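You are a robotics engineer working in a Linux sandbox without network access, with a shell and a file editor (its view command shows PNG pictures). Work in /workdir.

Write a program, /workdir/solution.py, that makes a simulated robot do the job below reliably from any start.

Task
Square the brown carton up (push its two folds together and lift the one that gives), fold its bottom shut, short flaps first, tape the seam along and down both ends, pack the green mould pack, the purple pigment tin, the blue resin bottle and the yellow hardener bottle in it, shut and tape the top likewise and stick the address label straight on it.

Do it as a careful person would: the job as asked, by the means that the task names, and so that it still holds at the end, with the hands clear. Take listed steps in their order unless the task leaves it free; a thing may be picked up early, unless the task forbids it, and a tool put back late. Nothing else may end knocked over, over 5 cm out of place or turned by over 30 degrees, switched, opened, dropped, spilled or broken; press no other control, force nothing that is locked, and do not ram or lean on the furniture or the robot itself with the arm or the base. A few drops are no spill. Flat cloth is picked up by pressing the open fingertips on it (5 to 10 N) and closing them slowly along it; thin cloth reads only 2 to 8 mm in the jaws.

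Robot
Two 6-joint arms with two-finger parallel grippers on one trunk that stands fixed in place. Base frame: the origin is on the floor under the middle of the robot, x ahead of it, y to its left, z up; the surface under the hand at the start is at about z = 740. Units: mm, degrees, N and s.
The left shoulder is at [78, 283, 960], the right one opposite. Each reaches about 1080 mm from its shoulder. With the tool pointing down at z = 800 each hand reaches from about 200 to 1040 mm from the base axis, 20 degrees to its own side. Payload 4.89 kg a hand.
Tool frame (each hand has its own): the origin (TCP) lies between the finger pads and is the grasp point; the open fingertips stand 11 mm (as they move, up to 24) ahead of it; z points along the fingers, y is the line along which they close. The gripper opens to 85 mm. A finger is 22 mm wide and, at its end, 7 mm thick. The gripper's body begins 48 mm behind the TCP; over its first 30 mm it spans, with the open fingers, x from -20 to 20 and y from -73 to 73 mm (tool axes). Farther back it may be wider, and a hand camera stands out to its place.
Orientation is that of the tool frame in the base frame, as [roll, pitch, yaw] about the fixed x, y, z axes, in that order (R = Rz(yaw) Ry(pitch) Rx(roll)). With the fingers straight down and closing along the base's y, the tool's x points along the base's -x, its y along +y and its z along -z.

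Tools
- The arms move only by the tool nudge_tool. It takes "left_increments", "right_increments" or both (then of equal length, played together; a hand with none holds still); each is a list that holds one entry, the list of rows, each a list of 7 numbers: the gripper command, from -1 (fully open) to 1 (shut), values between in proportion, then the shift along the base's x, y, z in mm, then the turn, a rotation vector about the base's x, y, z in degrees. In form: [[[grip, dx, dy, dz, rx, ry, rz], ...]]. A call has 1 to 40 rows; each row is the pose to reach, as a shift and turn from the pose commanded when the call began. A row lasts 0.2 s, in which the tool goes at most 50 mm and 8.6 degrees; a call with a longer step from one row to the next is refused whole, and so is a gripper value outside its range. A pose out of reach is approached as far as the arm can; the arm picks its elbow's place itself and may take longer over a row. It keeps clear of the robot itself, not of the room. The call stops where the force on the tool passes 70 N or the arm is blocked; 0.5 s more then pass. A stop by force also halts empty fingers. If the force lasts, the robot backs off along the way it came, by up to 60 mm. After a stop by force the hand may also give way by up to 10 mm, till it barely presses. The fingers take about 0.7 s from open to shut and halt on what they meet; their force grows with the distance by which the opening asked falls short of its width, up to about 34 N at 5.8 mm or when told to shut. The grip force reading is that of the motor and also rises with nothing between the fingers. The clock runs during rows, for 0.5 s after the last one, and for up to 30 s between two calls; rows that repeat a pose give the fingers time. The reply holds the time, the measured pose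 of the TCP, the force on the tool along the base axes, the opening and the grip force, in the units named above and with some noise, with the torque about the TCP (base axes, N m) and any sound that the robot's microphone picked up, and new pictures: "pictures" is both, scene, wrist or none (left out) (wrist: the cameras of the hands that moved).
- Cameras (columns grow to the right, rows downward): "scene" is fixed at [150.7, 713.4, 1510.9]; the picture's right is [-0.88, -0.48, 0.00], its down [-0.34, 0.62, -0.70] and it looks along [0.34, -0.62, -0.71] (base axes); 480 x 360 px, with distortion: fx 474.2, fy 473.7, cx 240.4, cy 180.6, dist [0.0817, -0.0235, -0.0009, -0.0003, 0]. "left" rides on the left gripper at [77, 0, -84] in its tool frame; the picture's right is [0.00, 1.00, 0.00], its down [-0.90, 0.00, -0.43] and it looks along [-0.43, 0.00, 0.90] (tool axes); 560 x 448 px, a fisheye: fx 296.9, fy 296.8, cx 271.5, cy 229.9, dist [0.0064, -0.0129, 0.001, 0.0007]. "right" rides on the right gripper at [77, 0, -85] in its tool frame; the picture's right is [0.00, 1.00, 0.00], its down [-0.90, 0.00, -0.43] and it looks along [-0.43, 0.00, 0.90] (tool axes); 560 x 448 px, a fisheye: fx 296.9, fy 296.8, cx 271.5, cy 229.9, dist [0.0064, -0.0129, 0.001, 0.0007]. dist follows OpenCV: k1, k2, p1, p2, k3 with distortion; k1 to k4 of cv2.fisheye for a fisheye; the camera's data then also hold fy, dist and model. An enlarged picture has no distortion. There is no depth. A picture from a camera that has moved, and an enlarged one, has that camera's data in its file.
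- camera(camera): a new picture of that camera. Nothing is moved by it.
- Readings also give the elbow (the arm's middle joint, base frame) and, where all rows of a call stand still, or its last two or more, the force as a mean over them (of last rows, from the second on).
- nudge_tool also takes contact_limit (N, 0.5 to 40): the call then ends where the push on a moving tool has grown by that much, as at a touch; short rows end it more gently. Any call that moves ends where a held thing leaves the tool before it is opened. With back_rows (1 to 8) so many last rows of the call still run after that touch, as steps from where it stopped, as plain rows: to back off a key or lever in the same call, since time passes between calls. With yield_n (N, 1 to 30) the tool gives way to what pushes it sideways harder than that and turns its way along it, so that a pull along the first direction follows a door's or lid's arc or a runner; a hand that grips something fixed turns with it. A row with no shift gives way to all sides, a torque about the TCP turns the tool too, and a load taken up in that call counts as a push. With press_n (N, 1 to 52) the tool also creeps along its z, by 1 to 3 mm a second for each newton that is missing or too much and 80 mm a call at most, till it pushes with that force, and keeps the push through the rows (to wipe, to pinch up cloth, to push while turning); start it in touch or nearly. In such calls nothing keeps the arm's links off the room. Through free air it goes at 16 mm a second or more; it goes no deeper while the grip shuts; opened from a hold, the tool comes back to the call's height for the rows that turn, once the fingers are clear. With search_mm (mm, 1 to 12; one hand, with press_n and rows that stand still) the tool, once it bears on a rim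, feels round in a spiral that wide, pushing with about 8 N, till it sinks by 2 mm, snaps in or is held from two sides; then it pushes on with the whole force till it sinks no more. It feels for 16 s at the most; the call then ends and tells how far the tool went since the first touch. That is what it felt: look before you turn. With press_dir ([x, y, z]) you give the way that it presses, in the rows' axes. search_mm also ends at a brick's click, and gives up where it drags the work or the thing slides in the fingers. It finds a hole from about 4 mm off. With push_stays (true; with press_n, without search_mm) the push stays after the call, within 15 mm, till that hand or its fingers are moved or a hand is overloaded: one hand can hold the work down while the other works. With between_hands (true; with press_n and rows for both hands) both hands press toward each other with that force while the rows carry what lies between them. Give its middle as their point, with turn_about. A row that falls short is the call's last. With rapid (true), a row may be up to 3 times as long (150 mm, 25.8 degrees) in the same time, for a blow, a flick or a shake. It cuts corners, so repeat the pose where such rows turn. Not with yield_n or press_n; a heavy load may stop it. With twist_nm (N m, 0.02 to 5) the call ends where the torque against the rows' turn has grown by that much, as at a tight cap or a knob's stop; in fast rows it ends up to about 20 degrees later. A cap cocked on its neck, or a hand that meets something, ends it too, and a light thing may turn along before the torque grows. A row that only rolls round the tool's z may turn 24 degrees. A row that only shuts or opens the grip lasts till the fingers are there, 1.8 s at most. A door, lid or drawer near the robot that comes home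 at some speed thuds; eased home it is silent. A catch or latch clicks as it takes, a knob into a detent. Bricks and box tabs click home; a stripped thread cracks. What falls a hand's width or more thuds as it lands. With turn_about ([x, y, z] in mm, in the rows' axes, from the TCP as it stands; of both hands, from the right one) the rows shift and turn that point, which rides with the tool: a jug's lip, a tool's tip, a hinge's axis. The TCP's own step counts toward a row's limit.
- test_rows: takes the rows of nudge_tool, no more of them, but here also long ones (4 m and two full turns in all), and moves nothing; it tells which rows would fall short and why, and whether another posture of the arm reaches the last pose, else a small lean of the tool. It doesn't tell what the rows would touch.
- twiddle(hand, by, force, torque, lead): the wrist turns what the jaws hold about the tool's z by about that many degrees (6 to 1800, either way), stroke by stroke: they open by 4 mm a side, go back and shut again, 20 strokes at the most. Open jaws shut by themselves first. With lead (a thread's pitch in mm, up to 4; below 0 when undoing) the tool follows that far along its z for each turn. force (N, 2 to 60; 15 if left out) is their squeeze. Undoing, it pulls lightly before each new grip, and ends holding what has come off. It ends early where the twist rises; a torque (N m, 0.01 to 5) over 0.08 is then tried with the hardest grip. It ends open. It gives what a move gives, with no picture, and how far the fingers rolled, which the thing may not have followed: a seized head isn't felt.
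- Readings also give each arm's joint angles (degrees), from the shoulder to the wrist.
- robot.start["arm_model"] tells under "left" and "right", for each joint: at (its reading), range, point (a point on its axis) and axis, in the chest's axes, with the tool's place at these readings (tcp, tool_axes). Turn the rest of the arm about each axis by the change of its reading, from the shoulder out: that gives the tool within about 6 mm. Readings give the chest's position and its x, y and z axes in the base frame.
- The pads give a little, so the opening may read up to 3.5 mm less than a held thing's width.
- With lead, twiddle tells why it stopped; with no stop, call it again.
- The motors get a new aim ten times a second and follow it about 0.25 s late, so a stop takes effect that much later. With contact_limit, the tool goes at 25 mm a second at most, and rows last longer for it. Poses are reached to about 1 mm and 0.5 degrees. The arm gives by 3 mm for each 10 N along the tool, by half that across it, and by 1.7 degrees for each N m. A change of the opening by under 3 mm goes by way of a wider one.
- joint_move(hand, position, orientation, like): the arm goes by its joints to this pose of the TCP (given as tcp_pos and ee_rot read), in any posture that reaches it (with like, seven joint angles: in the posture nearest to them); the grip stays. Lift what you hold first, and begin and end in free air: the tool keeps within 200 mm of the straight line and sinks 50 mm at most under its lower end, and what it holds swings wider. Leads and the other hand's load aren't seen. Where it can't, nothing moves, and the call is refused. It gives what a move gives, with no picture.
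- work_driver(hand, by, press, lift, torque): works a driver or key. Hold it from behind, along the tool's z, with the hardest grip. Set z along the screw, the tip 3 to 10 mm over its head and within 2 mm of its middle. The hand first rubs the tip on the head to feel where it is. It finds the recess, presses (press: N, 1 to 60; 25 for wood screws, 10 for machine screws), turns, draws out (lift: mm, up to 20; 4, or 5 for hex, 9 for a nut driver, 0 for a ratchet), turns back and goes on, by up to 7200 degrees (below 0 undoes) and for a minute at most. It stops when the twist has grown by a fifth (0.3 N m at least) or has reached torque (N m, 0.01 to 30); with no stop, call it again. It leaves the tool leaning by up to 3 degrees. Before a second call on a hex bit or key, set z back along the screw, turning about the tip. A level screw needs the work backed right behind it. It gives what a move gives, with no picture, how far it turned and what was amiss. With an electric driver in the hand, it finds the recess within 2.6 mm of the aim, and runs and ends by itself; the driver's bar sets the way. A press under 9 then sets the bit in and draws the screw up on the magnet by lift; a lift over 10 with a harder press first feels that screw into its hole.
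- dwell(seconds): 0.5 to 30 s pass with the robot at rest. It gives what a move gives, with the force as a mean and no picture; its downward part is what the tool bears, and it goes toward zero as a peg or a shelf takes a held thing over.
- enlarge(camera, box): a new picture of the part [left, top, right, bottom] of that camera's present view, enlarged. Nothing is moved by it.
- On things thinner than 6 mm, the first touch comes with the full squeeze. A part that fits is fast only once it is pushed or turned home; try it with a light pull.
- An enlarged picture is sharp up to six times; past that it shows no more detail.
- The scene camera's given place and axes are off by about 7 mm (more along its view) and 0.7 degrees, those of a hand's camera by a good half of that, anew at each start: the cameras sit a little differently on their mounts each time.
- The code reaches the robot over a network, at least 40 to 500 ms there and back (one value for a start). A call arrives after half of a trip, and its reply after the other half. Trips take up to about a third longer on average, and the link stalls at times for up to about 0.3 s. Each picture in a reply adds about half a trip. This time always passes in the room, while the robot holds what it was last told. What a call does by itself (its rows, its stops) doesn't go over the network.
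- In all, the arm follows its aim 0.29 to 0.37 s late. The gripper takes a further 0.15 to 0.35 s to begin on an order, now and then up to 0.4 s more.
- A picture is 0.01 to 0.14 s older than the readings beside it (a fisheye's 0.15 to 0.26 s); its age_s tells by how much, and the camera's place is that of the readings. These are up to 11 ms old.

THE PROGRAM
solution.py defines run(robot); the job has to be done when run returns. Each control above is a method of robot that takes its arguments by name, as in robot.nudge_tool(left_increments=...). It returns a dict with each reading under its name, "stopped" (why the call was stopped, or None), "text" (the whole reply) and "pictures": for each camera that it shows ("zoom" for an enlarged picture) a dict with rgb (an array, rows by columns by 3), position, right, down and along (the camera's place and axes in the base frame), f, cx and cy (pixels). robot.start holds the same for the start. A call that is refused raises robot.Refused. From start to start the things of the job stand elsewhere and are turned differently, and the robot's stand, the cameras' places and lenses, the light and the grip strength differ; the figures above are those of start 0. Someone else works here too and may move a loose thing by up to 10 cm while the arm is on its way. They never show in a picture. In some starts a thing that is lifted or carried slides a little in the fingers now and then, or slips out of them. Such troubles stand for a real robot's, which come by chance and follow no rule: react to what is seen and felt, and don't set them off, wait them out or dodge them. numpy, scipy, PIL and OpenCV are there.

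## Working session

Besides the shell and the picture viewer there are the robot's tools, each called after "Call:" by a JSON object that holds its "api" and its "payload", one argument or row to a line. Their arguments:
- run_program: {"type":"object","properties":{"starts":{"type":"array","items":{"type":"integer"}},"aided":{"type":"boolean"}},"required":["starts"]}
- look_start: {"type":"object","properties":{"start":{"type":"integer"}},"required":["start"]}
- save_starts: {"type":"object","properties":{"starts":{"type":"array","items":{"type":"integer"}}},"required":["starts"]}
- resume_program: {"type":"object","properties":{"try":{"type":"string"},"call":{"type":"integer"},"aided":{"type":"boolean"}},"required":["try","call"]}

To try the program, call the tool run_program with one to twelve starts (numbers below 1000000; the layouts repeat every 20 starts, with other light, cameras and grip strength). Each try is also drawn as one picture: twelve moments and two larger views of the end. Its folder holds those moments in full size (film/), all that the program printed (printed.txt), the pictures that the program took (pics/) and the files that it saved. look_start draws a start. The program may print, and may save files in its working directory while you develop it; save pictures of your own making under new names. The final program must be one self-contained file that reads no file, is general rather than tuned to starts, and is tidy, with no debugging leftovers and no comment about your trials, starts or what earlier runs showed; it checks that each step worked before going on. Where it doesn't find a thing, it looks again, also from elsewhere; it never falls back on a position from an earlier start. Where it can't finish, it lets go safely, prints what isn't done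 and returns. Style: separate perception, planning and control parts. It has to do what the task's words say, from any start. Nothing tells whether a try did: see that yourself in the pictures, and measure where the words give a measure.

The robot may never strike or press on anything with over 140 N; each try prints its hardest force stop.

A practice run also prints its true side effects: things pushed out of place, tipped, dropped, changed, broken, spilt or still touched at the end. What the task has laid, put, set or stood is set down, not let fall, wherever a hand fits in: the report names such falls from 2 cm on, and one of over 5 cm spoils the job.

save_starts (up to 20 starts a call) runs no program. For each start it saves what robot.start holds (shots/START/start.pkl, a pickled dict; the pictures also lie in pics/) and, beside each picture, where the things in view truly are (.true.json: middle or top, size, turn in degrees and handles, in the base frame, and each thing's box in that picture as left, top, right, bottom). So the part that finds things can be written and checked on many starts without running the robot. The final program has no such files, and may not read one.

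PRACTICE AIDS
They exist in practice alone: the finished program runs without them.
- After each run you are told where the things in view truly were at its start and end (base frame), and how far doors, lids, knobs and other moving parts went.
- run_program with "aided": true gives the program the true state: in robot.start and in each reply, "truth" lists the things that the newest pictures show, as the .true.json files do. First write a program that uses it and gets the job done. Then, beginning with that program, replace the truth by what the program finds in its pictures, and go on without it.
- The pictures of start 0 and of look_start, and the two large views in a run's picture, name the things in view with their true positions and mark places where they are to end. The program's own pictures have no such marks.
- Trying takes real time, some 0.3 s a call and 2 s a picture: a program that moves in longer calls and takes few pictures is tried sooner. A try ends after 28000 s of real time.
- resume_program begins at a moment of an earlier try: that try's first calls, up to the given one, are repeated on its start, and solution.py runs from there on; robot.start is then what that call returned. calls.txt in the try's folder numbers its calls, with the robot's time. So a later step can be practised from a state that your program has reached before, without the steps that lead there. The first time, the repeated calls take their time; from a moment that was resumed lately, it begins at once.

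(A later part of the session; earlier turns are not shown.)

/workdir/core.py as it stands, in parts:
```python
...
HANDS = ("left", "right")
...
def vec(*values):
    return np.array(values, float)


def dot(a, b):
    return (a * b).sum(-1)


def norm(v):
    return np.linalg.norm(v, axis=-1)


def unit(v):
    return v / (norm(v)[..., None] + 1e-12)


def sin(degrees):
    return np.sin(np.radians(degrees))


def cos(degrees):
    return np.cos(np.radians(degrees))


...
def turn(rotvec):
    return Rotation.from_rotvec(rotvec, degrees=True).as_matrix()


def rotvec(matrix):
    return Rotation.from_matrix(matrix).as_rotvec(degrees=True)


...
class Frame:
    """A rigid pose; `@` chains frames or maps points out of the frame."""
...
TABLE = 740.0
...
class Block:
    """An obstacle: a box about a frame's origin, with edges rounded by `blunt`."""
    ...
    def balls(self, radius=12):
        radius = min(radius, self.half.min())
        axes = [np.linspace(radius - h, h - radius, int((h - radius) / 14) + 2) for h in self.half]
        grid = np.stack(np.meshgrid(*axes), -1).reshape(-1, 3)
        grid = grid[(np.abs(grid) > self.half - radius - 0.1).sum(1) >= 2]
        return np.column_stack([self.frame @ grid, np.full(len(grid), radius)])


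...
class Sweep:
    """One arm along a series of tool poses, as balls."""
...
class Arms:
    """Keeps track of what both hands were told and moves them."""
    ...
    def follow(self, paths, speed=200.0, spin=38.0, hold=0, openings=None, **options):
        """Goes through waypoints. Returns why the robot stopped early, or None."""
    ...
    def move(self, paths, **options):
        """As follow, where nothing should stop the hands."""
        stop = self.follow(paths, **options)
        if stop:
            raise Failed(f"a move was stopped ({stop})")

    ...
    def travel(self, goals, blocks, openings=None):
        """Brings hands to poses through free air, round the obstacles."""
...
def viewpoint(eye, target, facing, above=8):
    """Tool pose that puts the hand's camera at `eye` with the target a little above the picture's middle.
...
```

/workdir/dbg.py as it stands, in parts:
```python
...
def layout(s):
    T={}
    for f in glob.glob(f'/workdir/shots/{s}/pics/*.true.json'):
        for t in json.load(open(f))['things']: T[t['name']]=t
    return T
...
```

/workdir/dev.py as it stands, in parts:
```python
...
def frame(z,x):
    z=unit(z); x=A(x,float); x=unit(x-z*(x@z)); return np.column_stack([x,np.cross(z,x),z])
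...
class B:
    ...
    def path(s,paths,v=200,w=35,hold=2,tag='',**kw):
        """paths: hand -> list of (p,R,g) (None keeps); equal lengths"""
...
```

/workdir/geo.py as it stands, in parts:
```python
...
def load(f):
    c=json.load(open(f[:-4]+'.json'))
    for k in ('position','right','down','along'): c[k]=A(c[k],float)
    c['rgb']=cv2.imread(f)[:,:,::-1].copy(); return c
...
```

```bash
cd /workdir; cat > solution.py <<'E'
import sys; sys.path.insert(0,'/workdir')
from dbg import *
def run(robot):
    a=Arms(robot); ceiling=[Block(Frame((800,0,740)),(700,2000,540))]
    m=lambda e,t,f:((e[0],-e[1],e[2]),(t[0],-t[1]),-f)
    A=[((330,270,1230),(520,200),0),((560,420,1220),(600,130),-70),((760,300,1230),(560,180),-130),((620,400,1180),(620,250),-20),((470,50,1160),(470,50),-20),((420,330,1160),(760,220),10)]
    ST=[(A[0],m(*A[0])),(A[1],m(*A[1])),(A[2],m(*A[2])),(A[3],m(*A[4])),(A[4],m(*A[3])),(A[5],m(*A[5]))]
    out=[robot.start]
    a.move({h:[Frame((*a.aim[h].p[:2],1130),a.aim[h].R)] for h in HANDS})
    for st in ST:
        a.travel({h:viewpoint(vec(*e),vec(*t,740),f) for h,(e,t,f) in zip(HANDS,st)},ceiling)
        a.follow({h:[a.aim[h]] for h in HANDS},hold=1,pictures='wrist'); out.append(a.reply)
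    pickle.dump(out,open('survey.pkl','wb'))
E
```

```text
(no output)
```

Call:
{"api": "run_program", "payload": {
  "starts": [0,1,2,4,6,7,11,13,15,16],
  "aided": true
}}

```text
start 0: the program ran to its end; ended at 27 s after 13 calls; force stops 0; side effects: none; picture: runs/043_start0/film.png
truly, at the start (base frame, mm): brown carton middle [426.0, 125.0, 742.0], turned -96.0 degrees; green mould pack middle [290.0, -169.0, 761.0], turned -87.0 degrees; brown carton inside top [381.0, 129.0, 808.0], turned -96.0 degrees; purple pigment tin middle [265.0, -101.0, 756.0], turned 173.0 degrees; blue resin bottle middle [419.0, -162.0, 780.0], turned -58.0 degrees; yellow hardener bottle middle [590.0, -5.0, 775.0], turned -137.0 degrees; address label middle [568.0, -120.0, 815.0], turned -90.0 degrees; label feeder middle [648.0, -119.0, 808.0], turned -90.0 degrees; red cottage roof middle [532.0, -288.0, 771.0], turned -90.0 degrees; carton leaflet middle [737.0, 196.0, 873.0], turned -88.0 degrees; upper cottage storey middle [435.0, -258.0, 767.0], turned -110.0 degrees; red tape gun middle [464.0, 329.0, 769.0], turned -2.0 degrees; brown carton right top flap middle [490.0, -42.0, 744.0], turned to -0.0 degrees (shut 90.0, open 0.0); brown carton back top flap middle [497.0, -12.0, 750.0], turned to 0.0 degrees (shut 90.0, open 0.0); lower cottage storey middle [357.0, -303.0, 763.0], turned -75.0 degrees; door lever middle [922.0, 611.0, 1021.0], turned to -0.0 degrees (shut 0.0, open 40.0)
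truly, at the end (base frame, mm): brown carton middle [426.0, 125.0, 742.0], turned -96.0 degrees; green mould pack middle [290.0, -169.0, 761.0], turned -87.0 degrees; brown carton inside top [381.0, 129.0, 808.0], turned -96.0 degrees; purple pigment tin middle [265.0, -101.0, 756.0], turned 173.0 degrees; blue resin bottle middle [419.0, -162.0, 780.0], turned -58.0 degrees; yellow hardener bottle middle [590.0, -5.0, 775.0], turned -137.0 degrees; address label middle [568.0, -120.0, 815.0], turned -90.0 degrees; red tape gun middle [464.0, 329.0, 769.0], turned -2.0 degrees; red cottage roof middle [532.0, -288.0, 771.0], turned -90.0 degrees; upper cottage storey middle [435.0, -258.0, 767.0], turned -110.0 degrees; carton leaflet middle [737.0, 196.0, 873.0], turned -88.0 degrees; lower cottage storey middle [357.0, -303.0, 763.0], turned -75.0 degrees; garden leaflet middle [726.0, -488.0, 873.0], turned -90.0 degrees; label feeder middle [648.0, -119.0, 808.0], turned -90.0 degrees; brown carton left top flap middle [508.0, 147.0, 748.0], turned to 0.0 degrees (shut 90.0, open 0.0); garden base middle [432.0, -488.0, 753.0], turned -90.0 degrees
truly, parts that move: brown carton right top flap turns from 90 (shut) to 0 (open) degrees: -0 at the start, -0 to -0 on the way, -0 at the end; brown carton back top flap turns from 90 (shut) to 0 (open) degrees: 0 at the start, 0 to 0 on the way, 0 at the end; door lever turns from 0 (shut) to 40 (open) degrees: -0 at the start, -0 to -0 on the way, -0 at the end; brown carton left wall turns from 90 (shut) to 0 (open) degrees: 2 at the start, 2 to 2 on the way, 2 at the end; brown carton left bottom flap turns from 90 (shut) to 0 (open) degrees: 0 at the start, 0 to 0 on the way, 0 at the end; brown carton left top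 flap turns from 90 (shut) to 0 (open) degrees: 0 at the start, 0 to 0 on the way, 0 at the end; light switch rocker turns from -7 (shut) to 7 (open) degrees: 7 at the start, 7 to 7 on the way, 7 at the end; brown carton back wall turns from 90 (shut) to 0 (open) degrees: 178 at the start, 178 to 178 on the way, 178 at the end

start 1: the program ran to its end; ended at 25 s after 13 calls; force stops 0; side effects: none; picture: runs/043_start1/film.png
truly, at the start (base frame, mm): brown carton middle [447.0, 82.0, 742.0], turned -90.0 degrees; green mould pack middle [417.0, -212.0, 761.0], turned 111.0 degrees; brown carton inside top [402.0, 82.0, 808.0], turned -90.0 degrees; purple pigment tin middle [272.0, -282.0, 756.0], turned -17.0 degrees; blue resin bottle middle [498.0, -220.0, 780.0], turned 26.0 degrees; yellow hardener bottle middle [616.0, -124.0, 775.0], turned 17.0 degrees; address label middle [649.0, -198.0, 815.0], turned -106.0 degrees; red cottage roof middle [582.0, -338.0, 771.0], turned -90.0 degrees; red tape gun middle [538.0, 261.0, 769.0], turned -1.0 degrees; upper cottage storey middle [485.0, -308.0, 767.0], turned -110.0 degrees; lower cottage storey middle [407.0, -353.0, 763.0], turned -75.0 degrees; brown carton left top flap middle [527.0, 112.0, 748.0], turned to 0.0 degrees (shut 90.0, open 0.0); garden base middle [482.0, -538.0, 753.0], turned -90.0 degrees; garden leaflet middle [776.0, -538.0, 873.0], turned -90.0 degrees; label feeder middle [726.0, -220.0, 808.0], turned -106.0 degrees; carton leaflet middle [811.0, 110.0, 873.0], turned -88.0 degrees
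truly, at the end (base frame, mm): brown carton middle [447.0, 82.0, 742.0], turned -90.0 degrees; green mould pack middle [417.0, -212.0, 761.0], turned 111.0 degrees; brown carton inside top [402.0, 82.0, 808.0], turned -90.0 degrees; purple pigment tin middle [272.0, -282.0, 756.0], turned -17.0 degrees; blue resin bottle middle [498.0, -220.0, 780.0], turned 26.0 degrees; yellow hardener bottle middle [616.0, -124.0, 775.0], turned 17.0 degrees; address label middle [649.0, -198.0, 815.0], turned -106.0 degrees; red tape gun middle [538.0, 261.0, 769.0], turned -1.0 degrees; upper cottage storey middle [485.0, -308.0, 767.0], turned -110.0 degrees; red cottage roof middle [582.0, -338.0, 771.0], turned -90.0 degrees; lower cottage storey middle [407.0, -353.0, 763.0], turned -75.0 degrees; label feeder middle [726.0, -220.0, 808.0], turned -106.0 degrees; red turret top middle [332.0, -293.0, 754.0], turned -90.0 degrees; battery tea light middle [322.0, -373.0, 757.0], turned -90.0 degrees; fir tree middle [327.0, -456.0, 773.0], turned -90.0 degrees; brown carton left top flap middle [527.0, 112.0, 748.0], turned to 0.0 degrees (shut 90.0, open 0.0)
truly, parts that move: brown carton left top flap turns from 90 (shut) to 0 (open) degrees: 0 at the start, 0 to 0 on the way, 0 at the end; light switch rocker turns from -7 (shut) to 7 (open) degrees: 7 at the start, 7 to 7 on the way, 7 at the end; brown carton front top flap turns from 90 (shut) to 0 (open) degrees: 0 at the start, 0 to 0 on the way, 0 at the end; brown carton left wall turns from 90 (shut) to 0 (open) degrees: 2 at the start, 2 to 2 on the way, 2 at the end; brown carton left bottom flap turns from 90 (shut) to 0 (open) degrees: 0 at the start, 0 to 0 on the way, 0 at the end; door lever turns from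 0 (shut) to 40 (open) degrees: -0 at the start, -0 to -0 on the way, -0 at the end; brown carton back top flap turns from 90 (shut) to 0 (open) degrees: 0 at the start, 0 to 0 on the way, 0 at the end; brown carton back wall turns from 90 (shut) to 0 (open) degrees: 178 at the start, 178 to 178 on the way, 178 at the end

start 2: the program ran to its end; ended at 29 s after 13 calls; force stops 0; side effects: none; picture: runs/043_start2/film.png
truly, at the start (base frame, mm): brown carton middle [531.0, 69.0, 742.0], turned -175.0 degrees; green mould pack middle [449.0, -122.0, 761.0], turned 175.0 degrees; brown carton inside top [527.0, 113.0, 808.0], turned -175.0 degrees; purple pigment tin middle [349.0, -123.0, 756.0], turned -8.0 degrees; blue resin bottle middle [663.0, -154.0, 780.0], turned 180.0 degrees; yellow hardener bottle middle [655.0, 114.0, 775.0], turned 112.0 degrees; address label middle [687.0, -88.0, 815.0], turned -90.0 degrees; garden leaflet middle [826.0, -438.0, 873.0], turned -90.0 degrees; red tape gun middle [540.0, 376.0, 769.0], turned 0.0 degrees; red cottage roof middle [632.0, -238.0, 771.0], turned -90.0 degrees; brown carton left bottom flap middle [555.0, 151.0, 748.0], turned to 0.0 degrees (shut 90.0, open 0.0); brown carton front bottom flap middle [524.0, 152.0, 742.0], turned to 0.0 degrees (shut 90.0, open 0.0); label feeder middle [767.0, -88.0, 808.0], turned -90.0 degrees; upper cottage storey middle [535.0, -208.0, 767.0], turned -110.0 degrees; garden base middle [532.0, -438.0, 753.0], turned -90.0 degrees; brown carton left wall middle [561.0, 71.0, 748.0], turned to 2.0 degrees (shut 90.0, open 0.0)
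truly, at the end (base frame, mm): green mould pack middle [449.0, -122.0, 761.0], turned 175.0 degrees; brown carton inside top [527.0, 113.0, 808.0], turned -175.0 degrees; purple pigment tin middle [349.0, -123.0, 756.0], turned -8.0 degrees; blue resin bottle middle [663.0, -154.0, 780.0], turned 180.0 degrees; yellow hardener bottle middle [655.0, 114.0, 775.0], turned 112.0 degrees; address label middle [687.0, -88.0, 815.0], turned -90.0 degrees; red tape gun middle [540.0, 376.0, 769.0], turned 0.0 degrees; lower cottage storey middle [457.0, -253.0, 763.0], turned -75.0 degrees; upper cottage storey middle [535.0, -208.0, 767.0], turned -110.0 degrees; fir tree middle [377.0, -356.0, 773.0], turned -90.0 degrees; garden base middle [532.0, -438.0, 753.0], turned -90.0 degrees; red cottage roof middle [632.0, -238.0, 771.0], turned -90.0 degrees; fir tree middle [379.0, -423.0, 773.0], turned -90.0 degrees; battery tea light middle [372.0, -273.0, 757.0], turned -90.0 degrees; brown carton left bottom flap middle [555.0, 151.0, 748.0], turned to 0.0 degrees (shut 90.0, open 0.0); brown carton front bottom flap middle [524.0, 152.0, 742.0], turned to 0.0 degrees (shut 90.0, open 0.0)
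truly, parts that move: brown carton left bottom flap turns from 90 (shut) to 0 (open) degrees: 0 at the start, 0 to 0 on the way, 0 at the end; brown carton front bottom flap turns from 90 (shut) to 0 (open) degrees: 0 at the start, 0 to 0 on the way, 0 at the end; brown carton left wall turns from 90 (shut) to 0 (open) degrees: 2 at the start, 2 to 2 on the way, 2 at the end; brown carton back bottom flap turns from 90 (shut) to 0 (open) degrees: 0 at the start, 0 to 0 on the way, 0 at the end; light switch rocker turns from -7 (shut) to 7 (open) degrees: 7 at the start, 7 to 7 on the way, 7 at the end; brown carton left top flap turns from 90 (shut) to 0 (open) degrees: 0 at the start, 0 to 0 on the way, 0 at the end; brown carton front top flap turns from 90 (shut) to 0 (open) degrees: 0 at the start, 0 to 0 on the way, 0 at the end; brown carton back top flap turns from 90 (shut) to 0 (open) degrees: 0 at the start, 0 to 0 on the way, 0 at the end

start 4: the program ran to its end; ended at 23 s after 13 calls; force stops 0; side effects: none; picture: runs/043_start4/film.png
truly, at the start (base frame, mm): brown carton middle [441.0, 20.0, 742.0], turned -106.0 degrees; green mould pack middle [390.0, -250.0, 761.0], turned -125.0 degrees; brown carton inside top [398.0, 32.0, 808.0], turned -106.0 degrees; purple pigment tin middle [282.0, -272.0, 756.0], turned 17.0 degrees; blue resin bottle middle [349.0, -330.0, 780.0], turned 19.0 degrees; yellow hardener bottle middle [552.0, -232.0, 775.0], turned -113.0 degrees; address label middle [615.0, -259.0, 815.0], turned -101.0 degrees; carton leaflet middle [726.0, 38.0, 873.0], turned -93.0 degrees; brown carton left top flap middle [526.0, 28.0, 748.0], turned to 0.0 degrees (shut 90.0, open 0.0); brown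 carton front top flap middle [522.0, -2.0, 742.0], turned to 0.0 degrees (shut 90.0, open 0.0); brown carton left wall middle [449.0, 49.0, 748.0], turned to 2.0 degrees (shut 90.0, open 0.0); red cottage roof middle [532.0, -388.0, 771.0], turned -90.0 degrees; label feeder middle [694.0, -274.0, 808.0], turned -101.0 degrees; red tape gun middle [445.0, 231.0, 769.0], turned -4.0 degrees; brown carton left bottom flap middle [372.0, 71.0, 748.0], turned to 0.0 degrees (shut 90.0, open 0.0); upper cottage storey middle [435.0, -358.0, 767.0], turned -110.0 degrees
truly, at the end (base frame, mm): brown carton middle [441.0, 20.0, 742.0], turned -106.0 degrees; green mould pack middle [390.0, -250.0, 761.0], turned -125.0 degrees; brown carton inside top [398.0, 32.0, 808.0], turned -106.0 degrees; purple pigment tin middle [282.0, -272.0, 756.0], turned 17.0 degrees; blue resin bottle middle [349.0, -330.0, 780.0], turned 19.0 degrees; yellow hardener bottle middle [552.0, -232.0, 775.0], turned -113.0 degrees; address label middle [615.0, -259.0, 815.0], turned -101.0 degrees; red tape gun middle [445.0, 231.0, 769.0], turned -4.0 degrees; upper cottage storey middle [435.0, -358.0, 767.0], turned -110.0 degrees; red cottage roof middle [532.0, -388.0, 771.0], turned -90.0 degrees; label feeder middle [694.0, -274.0, 808.0], turned -101.0 degrees; lower cottage storey middle [357.0, -403.0, 763.0], turned -75.0 degrees; brown carton right top flap middle [475.0, -155.0, 744.0], turned to -0.0 degrees (shut 90.0, open 0.0); brown carton back top flap middle [487.0, -127.0, 750.0], turned to 0.0 degrees (shut 90.0, open 0.0); brown carton right wall middle [398.0, -134.0, 744.0], turned to 2.0 degrees (shut 90.0, open 0.0); brown carton back wall middle [406.0, -105.0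, 750.0], turned to 178.0 degrees (shut 90.0, open 0.0)
truly, parts that move: brown carton left top flap turns from 90 (shut) to 0 (open) degrees: 0 at the start, 0 to 0 on the way, 0 at the end; brown carton front top flap turns from 90 (shut) to 0 (open) degrees: 0 at the start, 0 to 0 on the way, 0 at the end; brown carton left wall turns from 90 (shut) to 0 (open) degrees: 2 at the start, 2 to 2 on the way, 2 at the end; brown carton left bottom flap turns from 90 (shut) to 0 (open) degrees: 0 at the start, 0 to 0 on the way, 0 at the end; light switch rocker turns from -7 (shut) to 7 (open) degrees: 7 at the start, 7 to 7 on the way, 7 at the end; brown carton right top flap turns from 90 (shut) to 0 (open) degrees: -0 at the start, -0 to -0 on the way, -0 at the end; brown carton right wall turns from 90 (shut) to 0 (open) degrees: 2 at the start, 2 to 2 on the way, 2 at the end; brown carton back top flap turns from 90 (shut) to 0 (open) degrees: 0 at the start, 0 to 0 on the way, 0 at the end

start 6: the program ran to its end; ended at 26 s after 13 calls; force stops 0; side effects: none; picture: runs/043_start6/film.png
truly, at the start (base frame, mm): brown carton middle [452.0, -28.0, 742.0], turned -125.0 degrees; green mould pack middle [574.0, -193.0, 761.0], turned 1.0 degrees; brown carton inside top [416.0, -2.0, 808.0], turned -125.0 degrees; purple pigment tin middle [245.0, -230.0, 756.0], turned 162.0 degrees; blue resin bottle middle [595.0, 67.0, 780.0], turned -66.0 degrees; yellow hardener bottle middle [242.0, 0.0, 775.0], turned 55.0 degrees; address label middle [616.0, -237.0, 815.0], turned -79.0 degrees; red cottage roof middle [532.0, -338.0, 771.0], turned -90.0 degrees; label feeder middle [695.0, -222.0, 808.0], turned -79.0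 degrees; upper cottage storey middle [435.0, -308.0, 767.0], turned -110.0 degrees; carton leaflet middle [767.0, 128.0, 873.0], turned -92.0 degrees; garden leaflet middle [726.0, -538.0, 873.0], turned -90.0 degrees; brown carton left wall middle [470.0, -3.0, 748.0], turned to 2.0 degrees (shut 90.0, open 0.0); red tape gun middle [388.0, 258.0, 769.0], turned -1.0 degrees; brown carton left bottom flap middle [404.0, 43.0, 748.0], turned to 0.0 degrees (shut 90.0, open 0.0); lower cottage storey middle [357.0, -353.0, 763.0], turned -75.0 degrees
truly, at the end (base frame, mm): brown carton middle [452.0, -28.0, 742.0], turned -125.0 degrees; green mould pack middle [574.0, -193.0, 761.0], turned 1.0 degrees; brown carton inside top [416.0, -2.0, 808.0], turned -125.0 degrees; purple pigment tin middle [245.0, -230.0, 756.0], turned 162.0 degrees; blue resin bottle middle [595.0, 67.0, 780.0], turned -66.0 degrees; yellow hardener bottle middle [242.0, 0.0, 775.0], turned 55.0 degrees; address label middle [616.0, -237.0, 815.0], turned -79.0 degrees; red cottage roof middle [532.0, -338.0, 771.0], turned -90.0 degrees; upper cottage storey middle [435.0, -308.0, 767.0], turned -110.0 degrees; red tape gun middle [388.0, 258.0, 769.0], turned -1.0 degrees; label feeder middle [695.0, -222.0, 808.0], turned -79.0 degrees; lower cottage storey middle [357.0, -353.0, 763.0], turned -75.0 degrees; brown carton back top flap middle [446.0, -182.0, 750.0], turned to 0.0 degrees (shut 90.0, open 0.0); brown carton right top flap middle [425.0, -205.0, 744.0], turned to -0.0 degrees (shut 90.0, open 0.0); garden leaflet middle [726.0, -538.0, 873.0], turned -90.0 degrees; carton leaflet middle [767.0, 128.0, 873.0], turned -92.0 degrees
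truly, parts that move: brown carton left wall turns from 90 (shut) to 0 (open) degrees: 2 at the start, 2 to 2 on the way, 2 at the end; brown carton left bottom flap turns from 90 (shut) to 0 (open) degrees: 0 at the start, 0 to 0 on the way, 0 at the end; light switch rocker turns from -7 (shut) to 7 (open) degrees: 7 at the start, 7 to 7 on the way, 7 at the end; brown carton back top flap turns from 90 (shut) to 0 (open) degrees: 0 at the start, 0 to 0 on the way, 0 at the end; brown carton back wall turns from 90 (shut) to 0 (open) degrees: 178 at the start, 178 to 178 on the way, 178 at the end; brown carton right bottom flap turns from 90 (shut) to 0 (open) degrees: -0 at the start, -0 to -0 on the way, -0 at the end; door lever turns from 0 (shut) to 40 (open) degrees: -0 at the start, -0 to -0 on the way, -0 at the end; brown carton left top flap turns from 90 (shut) to 0 (open) degrees: 0 at the start, 0 to 0 on the way, 0 at the end

start 7: the program ran to its end; ended at 29 s after 13 calls; force stops 0; side effects: none; picture: runs/043_start7/film.png
truly, at the start (base frame, mm): brown carton middle [353.0, 8.0, 742.0], turned -76.0 degrees; green mould pack middle [411.0, -268.0, 761.0], turned -83.0 degrees; brown carton inside top [310.0, -3.0, 808.0], turned -76.0 degrees; purple pigment tin middle [237.0, -143.0, 756.0], turned 139.0 degrees; blue resin bottle middle [655.0, -331.0, 780.0], turned -73.0 degrees; yellow hardener bottle middle [512.0, -246.0, 775.0], turned 64.0 degrees; address label middle [614.0, -210.0, 815.0], turned -102.0 degrees; garden leaflet middle [726.0, -588.0, 873.0], turned -90.0 degrees; carton leaflet middle [727.0, 95.0, 873.0], turned -96.0 degrees; brown carton left top flap middle [423.0, 56.0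, 748.0], turned to 0.0 degrees (shut 90.0, open 0.0); red cottage roof middle [532.0, -388.0, 771.0], turned -90.0 degrees; brown carton front top flap middle [434.0, 28.0, 742.0], turned to 0.0 degrees (shut 90.0, open 0.0); garden base middle [432.0, -588.0, 753.0], turned -90.0 degrees; red tape gun middle [382.0, 245.0, 769.0], turned 2.0 degrees; brown carton back top flap middle [466.0, -98.0, 750.0], turned to 0.0 degrees (shut 90.0, open 0.0); upper cottage storey middle [435.0, -358.0, 767.0], turned -110.0 degrees
truly, at the end (base frame, mm): brown carton middle [353.0, 8.0, 742.0], turned -76.0 degrees; green mould pack middle [411.0, -268.0, 761.0], turned -83.0 degrees; brown carton inside top [310.0, -3.0, 808.0], turned -76.0 degrees; purple pigment tin middle [237.0, -143.0, 756.0], turned 139.0 degrees; blue resin bottle middle [655.0, -331.0, 780.0], turned -73.0 degrees; yellow hardener bottle middle [512.0, -246.0, 775.0], turned 64.0 degrees; address label middle [614.0, -210.0, 815.0], turned -102.0 degrees; upper cottage storey middle [435.0, -358.0, 767.0], turned -110.0 degrees; red cottage roof middle [532.0, -388.0, 771.0], turned -90.0 degrees; red tape gun middle [382.0, 245.0, 769.0], turned 2.0 degrees; label feeder middle [692.0, -226.0, 808.0], turned -102.0 degrees; lower cottage storey middle [357.0, -403.0, 763.0], turned -75.0 degrees; carton leaflet middle [727.0, 95.0, 873.0], turned -96.0 degrees; brown carton right top flap middle [470.0, -128.0, 744.0], turned to -0.0 degrees (shut 90.0, open 0.0); brown carton right wall middle [392.0, -148.0, 744.0], turned to 2.0 degrees (shut 90.0, open 0.0); brown carton back top flap middle [466.0, -98.0, 750.0], turned to 0.0 degrees (shut 90.0, open 0.0)
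truly, parts that move: brown carton left top flap turns from 90 (shut) to 0 (open) degrees: 0 at the start, 0 to 0 on the way, 0 at the end; brown carton front top flap turns from 90 (shut) to 0 (open) degrees: 0 at the start, 0 to 0 on the way, 0 at the end; brown carton back top flap turns from 90 (shut) to 0 (open) degrees: 0 at the start, 0 to 0 on the way, 0 at the end; light switch rocker turns from -7 (shut) to 7 (open) degrees: 7 at the start, 7 to 7 on the way, 7 at the end; brown carton right wall turns from 90 (shut) to 0 (open) degrees: 2 at the start, 2 to 2 on the way, 2 at the end; brown carton back wall turns from 90 (shut) to 0 (open) degrees: 178 at the start, 178 to 178 on the way, 178 at the end; brown carton right bottom flap turns from 90 (shut) to 0 (open) degrees: -0 at the start, -0 to -0 on the way, -0 at the end; brown carton back bottom flap turns from 90 (shut) to 0 (open) degrees: 0 at the start, 0 to 0 on the way, 0 at the end

start 11: the program ran to its end; ended at 28 s after 13 calls; force stops 0; side effects: none; picture: runs/043_start11/film.png
truly, at the start (base frame, mm): brown carton middle [679.0, 92.0, 742.0], turned -82.0 degrees; green mould pack middle [701.0, -196.0, 761.0], turned -93.0 degrees; brown carton inside top [635.0, 86.0, 808.0], turned -82.0 degrees; purple pigment tin middle [490.0, -50.0, 756.0], turned 116.0 degrees; blue resin bottle middle [796.0, -151.0, 780.0], turned 6.0 degrees; yellow hardener bottle middle [842.0, 118.0, 775.0], turned -129.0 degrees; address label middle [904.0, 32.0, 815.0], turned -67.0 degrees; red turret top middle [760.0, -291.0, 754.0], turned -45.0 degrees; carton leaflet middle [824.0, 345.0, 873.0], turned -45.0 degrees; red tape gun middle [476.0, 239.0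, 769.0], turned 49.0 degrees; lower cottage storey middle [856.0, -280.0, 763.0], turned -30.0 degrees; brown carton right bottom flap middle [623.0, -78.0, 744.0], turned to -0.0 degrees (shut 90.0, open 0.0); brown carton right wall middle [702.0, -66.0, 744.0], turned to 2.0 degrees (shut 90.0, open 0.0); battery tea light middle [810.0, -354.0, 757.0], turned -45.0 degrees; upper cottage storey middle [879.0, -193.0, 767.0], turned -65.0 degrees; brown carton back bottom flap middle [614.0, -48.0, 750.0], turned to 0.0 degrees (shut 90.0, open 0.0)
truly, at the end (base frame, mm): brown carton middle [679.0, 92.0, 742.0], turned -82.0 degrees; green mould pack middle [701.0, -196.0, 761.0], turned -93.0 degrees; brown carton inside top [635.0, 86.0, 808.0], turned -82.0 degrees; purple pigment tin middle [490.0, -50.0, 756.0], turned 116.0 degrees; blue resin bottle middle [796.0, -151.0, 780.0], turned 6.0 degrees; yellow hardener bottle middle [842.0, 118.0, 775.0], turned -129.0 degrees; address label middle [904.0, 32.0, 815.0], turned -67.0 degrees; red tape gun middle [476.0, 239.0, 769.0], turned 49.0 degrees; light switch rocker middle [909.0, 414.0, 1193.0], turned to 7.0 degrees (shut -7.0, open 7.0); carton leaflet middle [824.0, 345.0, 873.0], turned -45.0 degrees; brown carton left bottom flap middle [595.0, 111.0, 748.0], turned to 0.0 degrees (shut 90.0, open 0.0); red turret top middle [760.0, -291.0, 754.0], turned -45.0 degrees; brown carton left wall middle [675.0, 122.0, 748.0], turned to 2.0 degrees (shut 90.0, open 0.0); brown carton front bottom flap middle [596.0, 80.0, 742.0], turned to 0.0 degrees (shut 90.0, open 0.0); brown carton right bottom flap middle [623.0, -78.0, 744.0], turned to -0.0 degrees (shut 90.0, open 0.0)
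truly, parts that move: brown carton right bottom flap turns from 90 (shut) to 0 (open) degrees: -0 at the start, -0 to -0 on the way, -0 at the end; brown carton right wall turns from 90 (shut) to 0 (open) degrees: 2 at the start, 2 to 2 on the way, 2 at the end; brown carton back bottom flap turns from 90 (shut) to 0 (open) degrees: 0 at the start, 0 to 0 on the way, 0 at the end; brown carton left wall turns from 90 (shut) to 0 (open) degrees: 2 at the start, 2 to 2 on the way, 2 at the end; light switch rocker turns from -7 (shut) to 7 (open) degrees: 7 at the start, 7 to 7 on the way, 7 at the end; brown carton left top flap turns from 90 (shut) to 0 (open) degrees: 0 at the start, 0 to 0 on the way, 0 at the end; brown carton left bottom flap turns from 90 (shut) to 0 (open) degrees: 0 at the start, 0 to 0 on the way, 0 at the end; brown carton front top flap turns from 90 (shut) to 0 (open) degrees: 0 at the start, 0 to 0 on the way, 0 at the end

start 13: the program ran to its end; ended at 30 s after 13 calls; force stops 0; side effects: none; picture: runs/043_start13/film.png
truly, at the start (base frame, mm): brown carton middle [522.0, 211.0, 742.0], turned -84.0 degrees; green mould pack middle [367.0, -32.0, 761.0], turned -60.0 degrees; brown carton inside top [478.0, 206.0, 808.0], turned -84.0 degrees; purple pigment tin middle [537.0, -66.0, 756.0], turned 101.0 degrees; blue resin bottle middle [347.0, 164.0, 780.0], turned -3.0 degrees; yellow hardener bottle middle [350.0, 107.0, 775.0], turned -133.0 degrees; address label middle [676.0, -18.0, 815.0], turned -119.0 degrees; red tape gun middle [558.0, 433.0, 769.0], turned 5.0 degrees; label feeder middle [746.0, -56.0, 808.0], turned -119.0 degrees; upper cottage storey middle [535.0, -158.0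, 767.0], turned -110.0 degrees; brown carton back top flap middle [619.0, 90.0, 750.0], turned to 0.0 degrees (shut 90.0, open 0.0); brown carton back wall middle [535.0, 82.0, 750.0], turned to 178.0 degrees (shut 90.0, open 0.0); red cottage roof middle [632.0, -188.0, 771.0], turned -90.0 degrees; brown carton back bottom flap middle [452.0, 73.0, 750.0], turned to 0.0 degrees (shut 90.0, open 0.0); lower cottage storey middle [457.0, -203.0, 763.0], turned -75.0 degrees; red turret top middle [382.0, -143.0, 754.0], turned -90.0 degrees
truly, at the end (base frame, mm): brown carton middle [522.0, 211.0, 742.0], turned -84.0 degrees; green mould pack middle [367.0, -32.0, 761.0], turned -60.0 degrees; brown carton inside top [478.0, 206.0, 808.0], turned -84.0 degrees; purple pigment tin middle [537.0, -66.0, 756.0], turned 101.0 degrees; blue resin bottle middle [347.0, 164.0, 780.0], turned -3.0 degrees; yellow hardener bottle middle [350.0, 107.0, 775.0], turned -133.0 degrees; address label middle [676.0, -18.0, 815.0], turned -119.0 degrees; red tape gun middle [558.0, 433.0, 769.0], turned 5.0 degrees; brown carton left wall middle [519.0, 241.0, 748.0], turned to 2.0 degrees (shut 90.0, open 0.0); garden base middle [532.0, -388.0, 753.0], turned -90.0 degrees; brown carton left top flap middle [599.0, 249.0, 748.0], turned to 0.0 degrees (shut 90.0, open 0.0); fir tree middle [377.0, -306.0, 773.0], turned -90.0 degrees; lower cottage storey middle [457.0, -203.0, 763.0], turned -75.0 degrees; brown carton left bottom flap middle [440.0, 233.0, 748.0], turned to 0.0 degrees (shut 90.0, open 0.0); fir tree middle [379.0, -373.0, 773.0], turned -90.0 degrees; upper cottage storey middle [535.0, -158.0, 767.0], turned -110.0 degrees
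truly, parts that move: brown carton back top flap turns from 90 (shut) to 0 (open) degrees: 0 at the start, 0 to 0 on the way, 0 at the end; brown carton back wall turns from 90 (shut) to 0 (open) degrees: 178 at the start, 178 to 178 on the way, 178 at the end; brown carton back bottom flap turns from 90 (shut) to 0 (open) degrees: 0 at the start, 0 to 0 on the way, 0 at the end; brown carton left bottom flap turns from 90 (shut) to 0 (open) degrees: 0 at the start, 0 to 0 on the way, 0 at the end; brown carton front bottom flap turns from 90 (shut) to 0 (open) degrees: 0 at the start, 0 to 0 on the way, 0 at the end; brown carton left wall turns from 90 (shut) to 0 (open) degrees: 2 at the start, 2 to 2 on the way, 2 at the end; light switch rocker turns from -7 (shut) to 7 (open) degrees: 7 at the start, 7 to 7 on the way, 7 at the end; brown carton left top flap turns from 90 (shut) to 0 (open) degrees: 0 at the start, 0 to 0 on the way, 0 at the end

start 15: the program ran to its end; ended at 24 s after 13 calls; force stops 0; side effects: none; picture: runs/043_start15/film.png
truly, at the start (base frame, mm): brown carton middle [531.0, 115.0, 742.0], turned -62.0 degrees; green mould pack middle [482.0, -159.0, 761.0], turned -86.0 degrees; brown carton inside top [491.0, 94.0, 808.0], turned -62.0 degrees; purple pigment tin middle [347.0, -49.0, 756.0], turned 129.0 degrees; blue resin bottle middle [735.0, -64.0, 780.0], turned 78.0 degrees; yellow hardener bottle middle [319.0, -136.0, 775.0], turned -179.0 degrees; address label middle [567.0, -153.0, 815.0], turned -95.0 degrees; red tape gun middle [544.0, 325.0, 769.0], turned 1.0 degrees; brown carton left top flap middle [587.0, 179.0, 748.0], turned to 0.0 degrees (shut 90.0, open 0.0); label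 feeder middle [647.0, -160.0, 808.0], turned -95.0 degrees; upper cottage storey middle [535.0, -258.0, 767.0], turned -110.0 degrees; brown carton front top flap middle [605.0, 154.0, 742.0], turned to 0.0 degrees (shut 90.0, open 0.0); red cottage roof middle [632.0, -288.0, 771.0], turned -90.0 degrees; lower cottage storey middle [457.0, -303.0, 763.0], turned -75.0 degrees; brown carton left wall middle [517.0, 142.0, 748.0], turned to 2.0 degrees (shut 90.0, open 0.0); red turret top middle [382.0, -243.0, 754.0], turned -90.0 degrees
truly, at the end (base frame, mm): brown carton middle [531.0, 115.0, 742.0], turned -62.0 degrees; green mould pack middle [482.0, -159.0, 761.0], turned -86.0 degrees; brown carton inside top [491.0, 94.0, 808.0], turned -62.0 degrees; purple pigment tin middle [347.0, -49.0, 756.0], turned 129.0 degrees; blue resin bottle middle [735.0, -64.0, 780.0], turned 78.0 degrees; yellow hardener bottle middle [319.0, -136.0, 775.0], turned -179.0 degrees; address label middle [567.0, -153.0, 815.0], turned -95.0 degrees; red tape gun middle [544.0, 325.0, 769.0], turned 1.0 degrees; upper cottage storey middle [535.0, -258.0, 767.0], turned -110.0 degrees; lower cottage storey middle [457.0, -303.0, 763.0], turned -75.0 degrees; red cottage roof middle [632.0, -288.0, 771.0], turned -90.0 degrees; label feeder middle [647.0, -160.0, 808.0], turned -95.0 degrees; fir tree middle [377.0, -406.0, 773.0], turned -90.0 degrees; battery tea light middle [372.0, -323.0, 757.0], turned -90.0 degrees; brown carton left top flap middle [587.0, 179.0, 748.0], turned to 0.0 degrees (shut 90.0, open 0.0); red turret top middle [382.0, -243.0, 754.0], turned -90.0 degrees
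truly, parts that move: brown carton left top flap turns from 90 (shut) to 0 (open) degrees: 0 at the start, 0 to 0 on the way, 0 at the end; brown carton front top flap turns from 90 (shut) to 0 (open) degrees: 0 at the start, 0 to 0 on the way, 0 at the end; brown carton left wall turns from 90 (shut) to 0 (open) degrees: 2 at the start, 2 to 2 on the way, 2 at the end; brown carton left bottom flap turns from 90 (shut) to 0 (open) degrees: 0 at the start, 0 to 0 on the way, 0 at the end; light switch rocker turns from -7 (shut) to 7 (open) degrees: 7 at the start, 7 to 7 on the way, 7 at the end; brown carton back bottom flap turns from 90 (shut) to 0 (open) degrees: 0 at the start, 0 to 0 on the way, 0 at the end; brown carton right bottom flap turns from 90 (shut) to 0 (open) degrees: -0 at the start, -0 to -0 on the way, -0 at the end; brown carton back wall turns from 90 (shut) to 0 (open) degrees: 178 at the start, 178 to 178 on the way, 178 at the end

start 16: the program ran to its end; ended at 26 s after 13 calls; force stops 0; side effects: none; picture: runs/043_start16/film.png
truly, at the start (base frame, mm): green mould pack middle [725.0, -134.0, 761.0], turned -34.0 degrees; brown carton inside top [594.0, 123.0, 808.0], turned -105.0 degrees; purple pigment tin middle [662.0, -194.0, 756.0], turned 132.0 degrees; blue resin bottle middle [781.0, -10.0, 780.0], turned -19.0 degrees; yellow hardener bottle middle [725.0, -269.0, 775.0], turned 35.0 degrees; address label middle [896.0, 44.0, 815.0], turned -36.0 degrees; red tape gun middle [527.0, 334.0, 769.0], turned 34.0 degrees; red turret top middle [760.0, -220.0, 754.0], turned -45.0 degrees; battery tea light middle [810.0, -284.0, 757.0], turned -45.0 degrees; fir tree middle [872.0,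 -339.0, 773.0], turned -45.0 degrees; brown carton left bottom flap middle [568.0, 162.0, 748.0], turned to 0.0 degrees (shut 90.0, open 0.0); lower cottage storey middle [856.0, -209.0, 763.0], turned -30.0 degrees; brown carton left wall middle [645.0, 141.0, 748.0], turned to 2.0 degrees (shut 90.0, open 0.0); carton leaflet middle [833.0, 419.0, 873.0], turned -45.0 degrees; brown carton front bottom flap middle [556.0, 133.0, 742.0], turned to 0.0 degrees (shut 90.0, open 0.0); light switch rocker middle [909.0, 485.0, 1193.0], turned to 7.0 degrees (shut -7.0, open 7.0)
truly, at the end (base frame, mm): green mould pack middle [725.0, -134.0, 761.0], turned -34.0 degrees; brown carton inside top [594.0, 123.0, 808.0], turned -105.0 degrees; purple pigment tin middle [662.0, -194.0, 756.0], turned 132.0 degrees; blue resin bottle middle [781.0, -10.0, 780.0], turned -19.0 degrees; yellow hardener bottle middle [725.0, -269.0, 775.0], turned 35.0 degrees; address label middle [896.0, 44.0, 815.0], turned -36.0 degrees; red tape gun middle [527.0, 334.0, 769.0], turned 34.0 degrees; brown carton left bottom flap middle [568.0, 162.0, 748.0], turned to 0.0 degrees (shut 90.0, open 0.0); brown carton front bottom flap middle [556.0, 133.0, 742.0], turned to 0.0 degrees (shut 90.0, open 0.0); brown carton left wall middle [645.0, 141.0, 748.0], turned to 2.0 degrees (shut 90.0, open 0.0); carton leaflet middle [833.0, 419.0, 873.0], turned -45.0 degrees; light switch rocker middle [909.0, 485.0, 1193.0], turned to 7.0 degrees (shut -7.0, open 7.0); red turret top middle [760.0, -220.0, 754.0], turned -45.0 degrees
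truly, parts that move: brown carton left bottom flap turns from 90 (shut) to 0 (open) degrees: 0 at the start, 0 to 0 on the way, 0 at the end; brown carton left wall turns from 90 (shut) to 0 (open) degrees: 2 at the start, 2 to 2 on the way, 2 at the end; brown carton front bottom flap turns from 90 (shut) to 0 (open) degrees: 0 at the start, 0 to 0 on the way, 0 at the end; light switch rocker turns from -7 (shut) to 7 (open) degrees: 7 at the start, 7 to 7 on the way, 7 at the end; brown carton left top flap turns from 90 (shut) to 0 (open) degrees: 0 at the start, 0 to 0 on the way, 0 at the end; brown carton back bottom flap turns from 90 (shut) to 0 (open) degrees: 0 at the start, 0 to 0 on the way, 0 at the end; brown carton back wall turns from 90 (shut) to 0 (open) degrees: 178 at the start, 178 to 178 on the way, 178 at the end; brown carton back top flap turns from 90 (shut) to 0 (open) degrees: 0 at the start, 0 to 0 on the way, 0 at the end
```

```bash
cd /workdir; ls -la --time-style=full-iso runs/04[3-9]*/survey.pkl runs/05*/survey.pkl
```

```text
-rw-r--r-- 1 agent agent 11095767 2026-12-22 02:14:47.840058264 +0000 runs/043_start0/survey.pkl
-rw-r--r-- 1 agent agent 11096016 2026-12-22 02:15:25.616295844 +0000 runs/043_start1/survey.pkl
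-rw-r--r-- 1 agent agent 11094731 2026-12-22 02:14:44.524058193 +0000 runs/043_start11/survey.pkl
-rw-r--r-- 1 agent agent 11097214 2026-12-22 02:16:06.312059942 +0000 runs/043_start13/survey.pkl
-rw-r--r-- 1 agent agent 11096695 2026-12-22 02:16:02.448059859 +0000 runs/043_start15/survey.pkl
-rw-r--r-- 1 agent agent 11095318 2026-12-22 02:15:27.676059116 +0000 runs/043_start16/survey.pkl
-rw-r--r-- 1 agent agent 11096806 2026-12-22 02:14:47.812058264 +0000 runs/043_start2/survey.pkl
-rw-r--r-- 1 agent agent 11096581 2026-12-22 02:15:23.444059025 +0000 runs/043_start4/survey.pkl
-rw-r--r-- 1 agent agent 11096201 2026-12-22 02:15:25.656059073 +0000 runs/043_start6/survey.pkl
-rw-r--r-- 1 agent agent 11096185 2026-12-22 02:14:47.504058257 +0000 runs/043_start7/survey.pklls: cannot access 'runs/05*/survey.pkl': No such file or directory
```

```bash
cd /workdir
cat > eyes.py <<'E'
import cv2
from scipy import ndimage
from scipy.optimize import least_squares
from core import *

# ---------------------------------------------------------------- perception: pictures


class Picture:
    """A picture of a hand's camera, with its geometry."""

    def __init__(self, hand, data, mount=Frame()):
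        self.hand, self.rgb = hand, np.ascontiguousarray(data["rgb"])
        self.given = Frame(data["position"], turn(rotvec(np.column_stack([data["right"], data["down"], data["along"]]))))
        self.frame = self.given @ mount
        self.focal, self.middle = vec(data["f"], data.get("fy", data["f"])), vec(data["cx"], data["cy"])
        self.dist = data["dist"]
        self.open = np.ones(self.rgb.shape[:2], np.float32)

    def stretch(self, angle):
        return 1 + angle ** 2 * np.polyval(self.dist[::-1], angle ** 2)

    def project(self, points):
        local = (points - self.frame.p) @ self.frame.R
        off = np.hypot(local[..., 0], local[..., 1]) + 1e-9
        angle = np.minimum(np.arctan2(off, local[..., 2]), 1.5)
        return self.middle + self.focal * local[..., :2] * (angle * self.stretch(angle) / off)[..., None]

    def sights(self, pixels):
        """Directions of pixels in the camera's own axes."""
        flat = (pixels - self.middle) / self.focal
        angle = off = norm(flat) + 1e-9
        for _ in range(5):
            angle = off / self.stretch(angle)
        return np.concatenate([flat * (np.sin(angle) / off)[..., None], np.cos(angle)[..., None]], -1)

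    def at_height(self, pixels, z):
        rays = self.sights(pixels) @ self.frame.R.T
        return self.frame.p + rays * ((z - self.frame.p[2]) / rays[..., 2:])

    def hide(self, balls):
        """Marks what the robot's own parts cover, and the dark rim of the lens."""
        rows, columns = self.open.shape
        rays = self.sights(np.stack(np.meshgrid(np.arange(2, columns, 4), np.arange(2, rows, 4)), -1))
        local = (balls[:, :3] - self.frame.p) @ self.frame.R
        near = norm(local) > balls[:, 3] + 8
        limit = np.sqrt(1 - ((balls[near, 3] + 3) / norm(local[near])) ** 2)
        covered = (rays @ unit(local[near]).T > limit).any(-1) | (rays[..., 2] < cos(58))
        self.open = cv2.resize((~covered).astype(np.float32), (columns, rows), interpolation=cv2.INTER_NEAREST)


def sample(image, pixels):
    """Values of an image at any array of pixels, zero outside it."""
    flat = pixels.reshape(-1, 2).astype(np.float32)
    padded = np.resize(flat, (len(flat) // 512 + 1, 512, 2))
    values = cv2.remap(image, padded, None, cv2.INTER_LINEAR)
    return values.reshape(-1, *image.shape[2:])[:len(flat)].reshape(*pixels.shape[:-1], *image.shape[2:])


def plane_grid(x_range, y_range, step, z=TABLE):
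    return np.stack(np.broadcast_arrays(np.arange(*x_range, step)[:, None], np.arange(*y_range, step)[None], z), -1).astype(float)


BENCH = (150, 1100), (-620, 620)


def calibrate(pictures):
    """How each camera really sits on its mount, from features seen in several pictures."""
    grid, sift, found = plane_grid(*BENCH, 1.25), cv2.SIFT_create(1200, contrastThreshold=0.02), []
    for picture in pictures:
        pixels = picture.project(grid)
        grey = cv2.cvtColor(picture.rgb, cv2.COLOR_RGB2GRAY)
        view = sample(cv2.convertScaleAbs(grey, alpha=110 / np.median(grey)), pixels)
        mask = cv2.erode((sample(picture.open, pixels) > 0.99).astype(np.uint8), np.ones((15, 15)))
        keys, codes = sift.detectAndCompute(view, mask)
        places = sample(grid.astype(np.float32), np.array([key.pt for key in keys]) - 0.25)
        found.append((picture.sights(picture.project(places)), codes, places))
    pairs = []
    for i, j in zip(*np.triu_indices(len(pictures), 1)):
        (sights_i, codes_i, places_i), (sights_j, codes_j, places_j) = found[i], found[j]
        matches = [(m.queryIdx, m.trainIdx) for m, n in cv2.BFMatcher().knnMatch(codes_i, codes_j, k=2) if m.distance < 0.7 * n.distance]
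        matches = np.array([(a, b) for a, b in matches if norm(places_i[a] - places_j[b]) < 120]).reshape(-1, 2).astype(int)
        if len(matches) > 5 and norm(pictures[i].given.p - pictures[j].given.p) > 60:
            pairs.append((pictures[i], pictures[j], sights_i[matches[:, 0]], sights_j[matches[:, 1]]))

    def mounts(values):
        return {hand: Frame(part[:3], turn(part[3:] / 10)) for hand, part in zip(HANDS, values.reshape(2, 6))}

    def misses(values):
        mount, errors = mounts(values), [values / 10]
        for one, other, sights_a, sights_b in pairs:
            a, b = one.given @ mount[one.hand], other.given @ mount[other.hand]
            rays_a, rays_b, base = sights_a @ a.R.T, sights_b @ b.R.T, unit(b.p - a.p)
            normal_a, normal_b = np.cross(base, rays_a), np.cross(base, rays_b)
            errors.append(300 * dot(normal_a, rays_b) / np.hypot(norm(normal_a), norm(normal_b)))
        return np.concatenate(errors)

    values = np.zeros(12)
    for scale in (3.0, 1.0, 0.3):
        values = least_squares(misses, values, loss="cauchy", f_scale=scale, max_nfev=20).x
    calibrate.info = (len(misses(values)), np.median(np.abs(misses(0 * values))), np.median(np.abs(misses(values))), values)
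    return mounts(values)


def own_parts(reply):
    """Both arms as balls, as they stand in a reply."""
    parts = []
    for hand in HANDS:
        pose = Frame(reply[hand + "_tcp_pos"], Rotation.from_euler("xyz", reply[hand + "_ee_rot"], degrees=True).as_matrix())
        parts.append(Sweep(hand, [pose], min(reply[hand + "_opening"], 85)).balls[0])
    return np.vstack(parts)
E
cat > sv.py <<'E'
from eyes import *
from dbg import *
def survey(s,cal=True,run='043'):
    f=glob.glob(f'/workdir/runs/0[4-9]?_start{s}/survey.pkl')[0]
    out=pickle.load(open(f,'rb')); P=[]; T=layout(s%20)
    for r in out:
        for t in r.get('truth') or []: T[t['name']]=t
        for h in HANDS:
            p=Picture(h,r['pictures'][h]); p.hide(own_parts(r)); P.append(p)
    c=f'/workdir/v/cal{s}.pkl'
    import os
    if cal=='new' or not os.path.exists(c): pickle.dump(calibrate(P),open(c,'wb'))
    M=pickle.load(open(c,'rb'))
    for p in P: p.frame=p.given@M[p.hand]
    return P,T
def save(f,im): cv2.imwrite(f,np.clip(im,0,255).astype(np.uint8)[:,:,::-1])
def tile(ims,cols):
    ims=[i if i.ndim==3 else np.dstack([i]*3) for i in ims]
    ims=ims+[0*ims[0]]*(-len(ims)%cols); return np.vstack([np.hstack(ims[k:k+cols]) for k in range(0,len(ims),cols)])
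S10=[0,1,2,4,6,7,11,13,15,16]
E
cat > t1.py <<'E'
from sv import *
for s in S10:
    t=time.time(); P,T=survey(s,'new'); print(s,'%.1fs'%(time.time()-t),*[np.round(x,2) for x in calibrate.info])
P,T=survey(0)
save('v/a.png',tile([cv2.resize(p.rgb*(.5+.5*p.open[...,None]),None,fx=.7,fy=.7) for p in P],5))
E
python3 t1.py
```

```text
0 8.9s 2885 1.03 0.24 [ 5.1 -0.4  1.6 -2.6 -0.8 -2.8 -1.7  2.6  0.1 -2.4  2.  -3.9]
1 9.3s 2983 0.53 0.27 [ 3.5  0.6  1.   2.6  1.8  2.1  1.7 -1.9  1.3 -1.1 -2.1  1.9]
2 8.4s 3498 0.75 0.22 [-0.7  2.7 -2.  -0.2 -0.4  0.   0.8  3.2 -2.2 -2.1  1.8 -4.6]
4 8.6s 3015 1.13 0.25 [-4.2 -6.7 -1.9  1.5  1.9  0.9 -2.5  0.6  0.6 -0.7  0.7  0.3]
6 8.3s 2787 1.03 0.25 [-0.2 -0.1  2.4  5.1  5.1 -4.8  2.8 -3.2 -3.2 -5.5  3.3  2.5]
7 9.7s 2630 1.26 0.24 [-0.  -0.7 -1.2  0.4  1.1 -2.9  0.2 -3.  -6.3 -0.2  1.3  3.1]
11 6.5s 2245 1.15 0.26 [  1.2   1.6   2.8  -1.   -1.4  -3.5  -4.2  -4.3 -11.3   1.1   1.6  -2.1]
13 6.3s 2958 0.75 0.21 [ 3.8 -3.9  4.1  1.5  2.1 -2.9  0.8  3.  -5.3 -1.   0.6 -1.5]
15 6.0s 2963 1.45 0.23 [ 4.5  2.   2.  -1.2 -2.4 -2.9 -2.4 -2.8 -1.7  3.1  5.9 -4.7]
16 5.4s 2102 0.75 0.25 [-4.4 -0.3 -0.1 -2.4 -0.4 -1.3  1.2  1.1  3.9 -1.8 -1.4  0.7]
```

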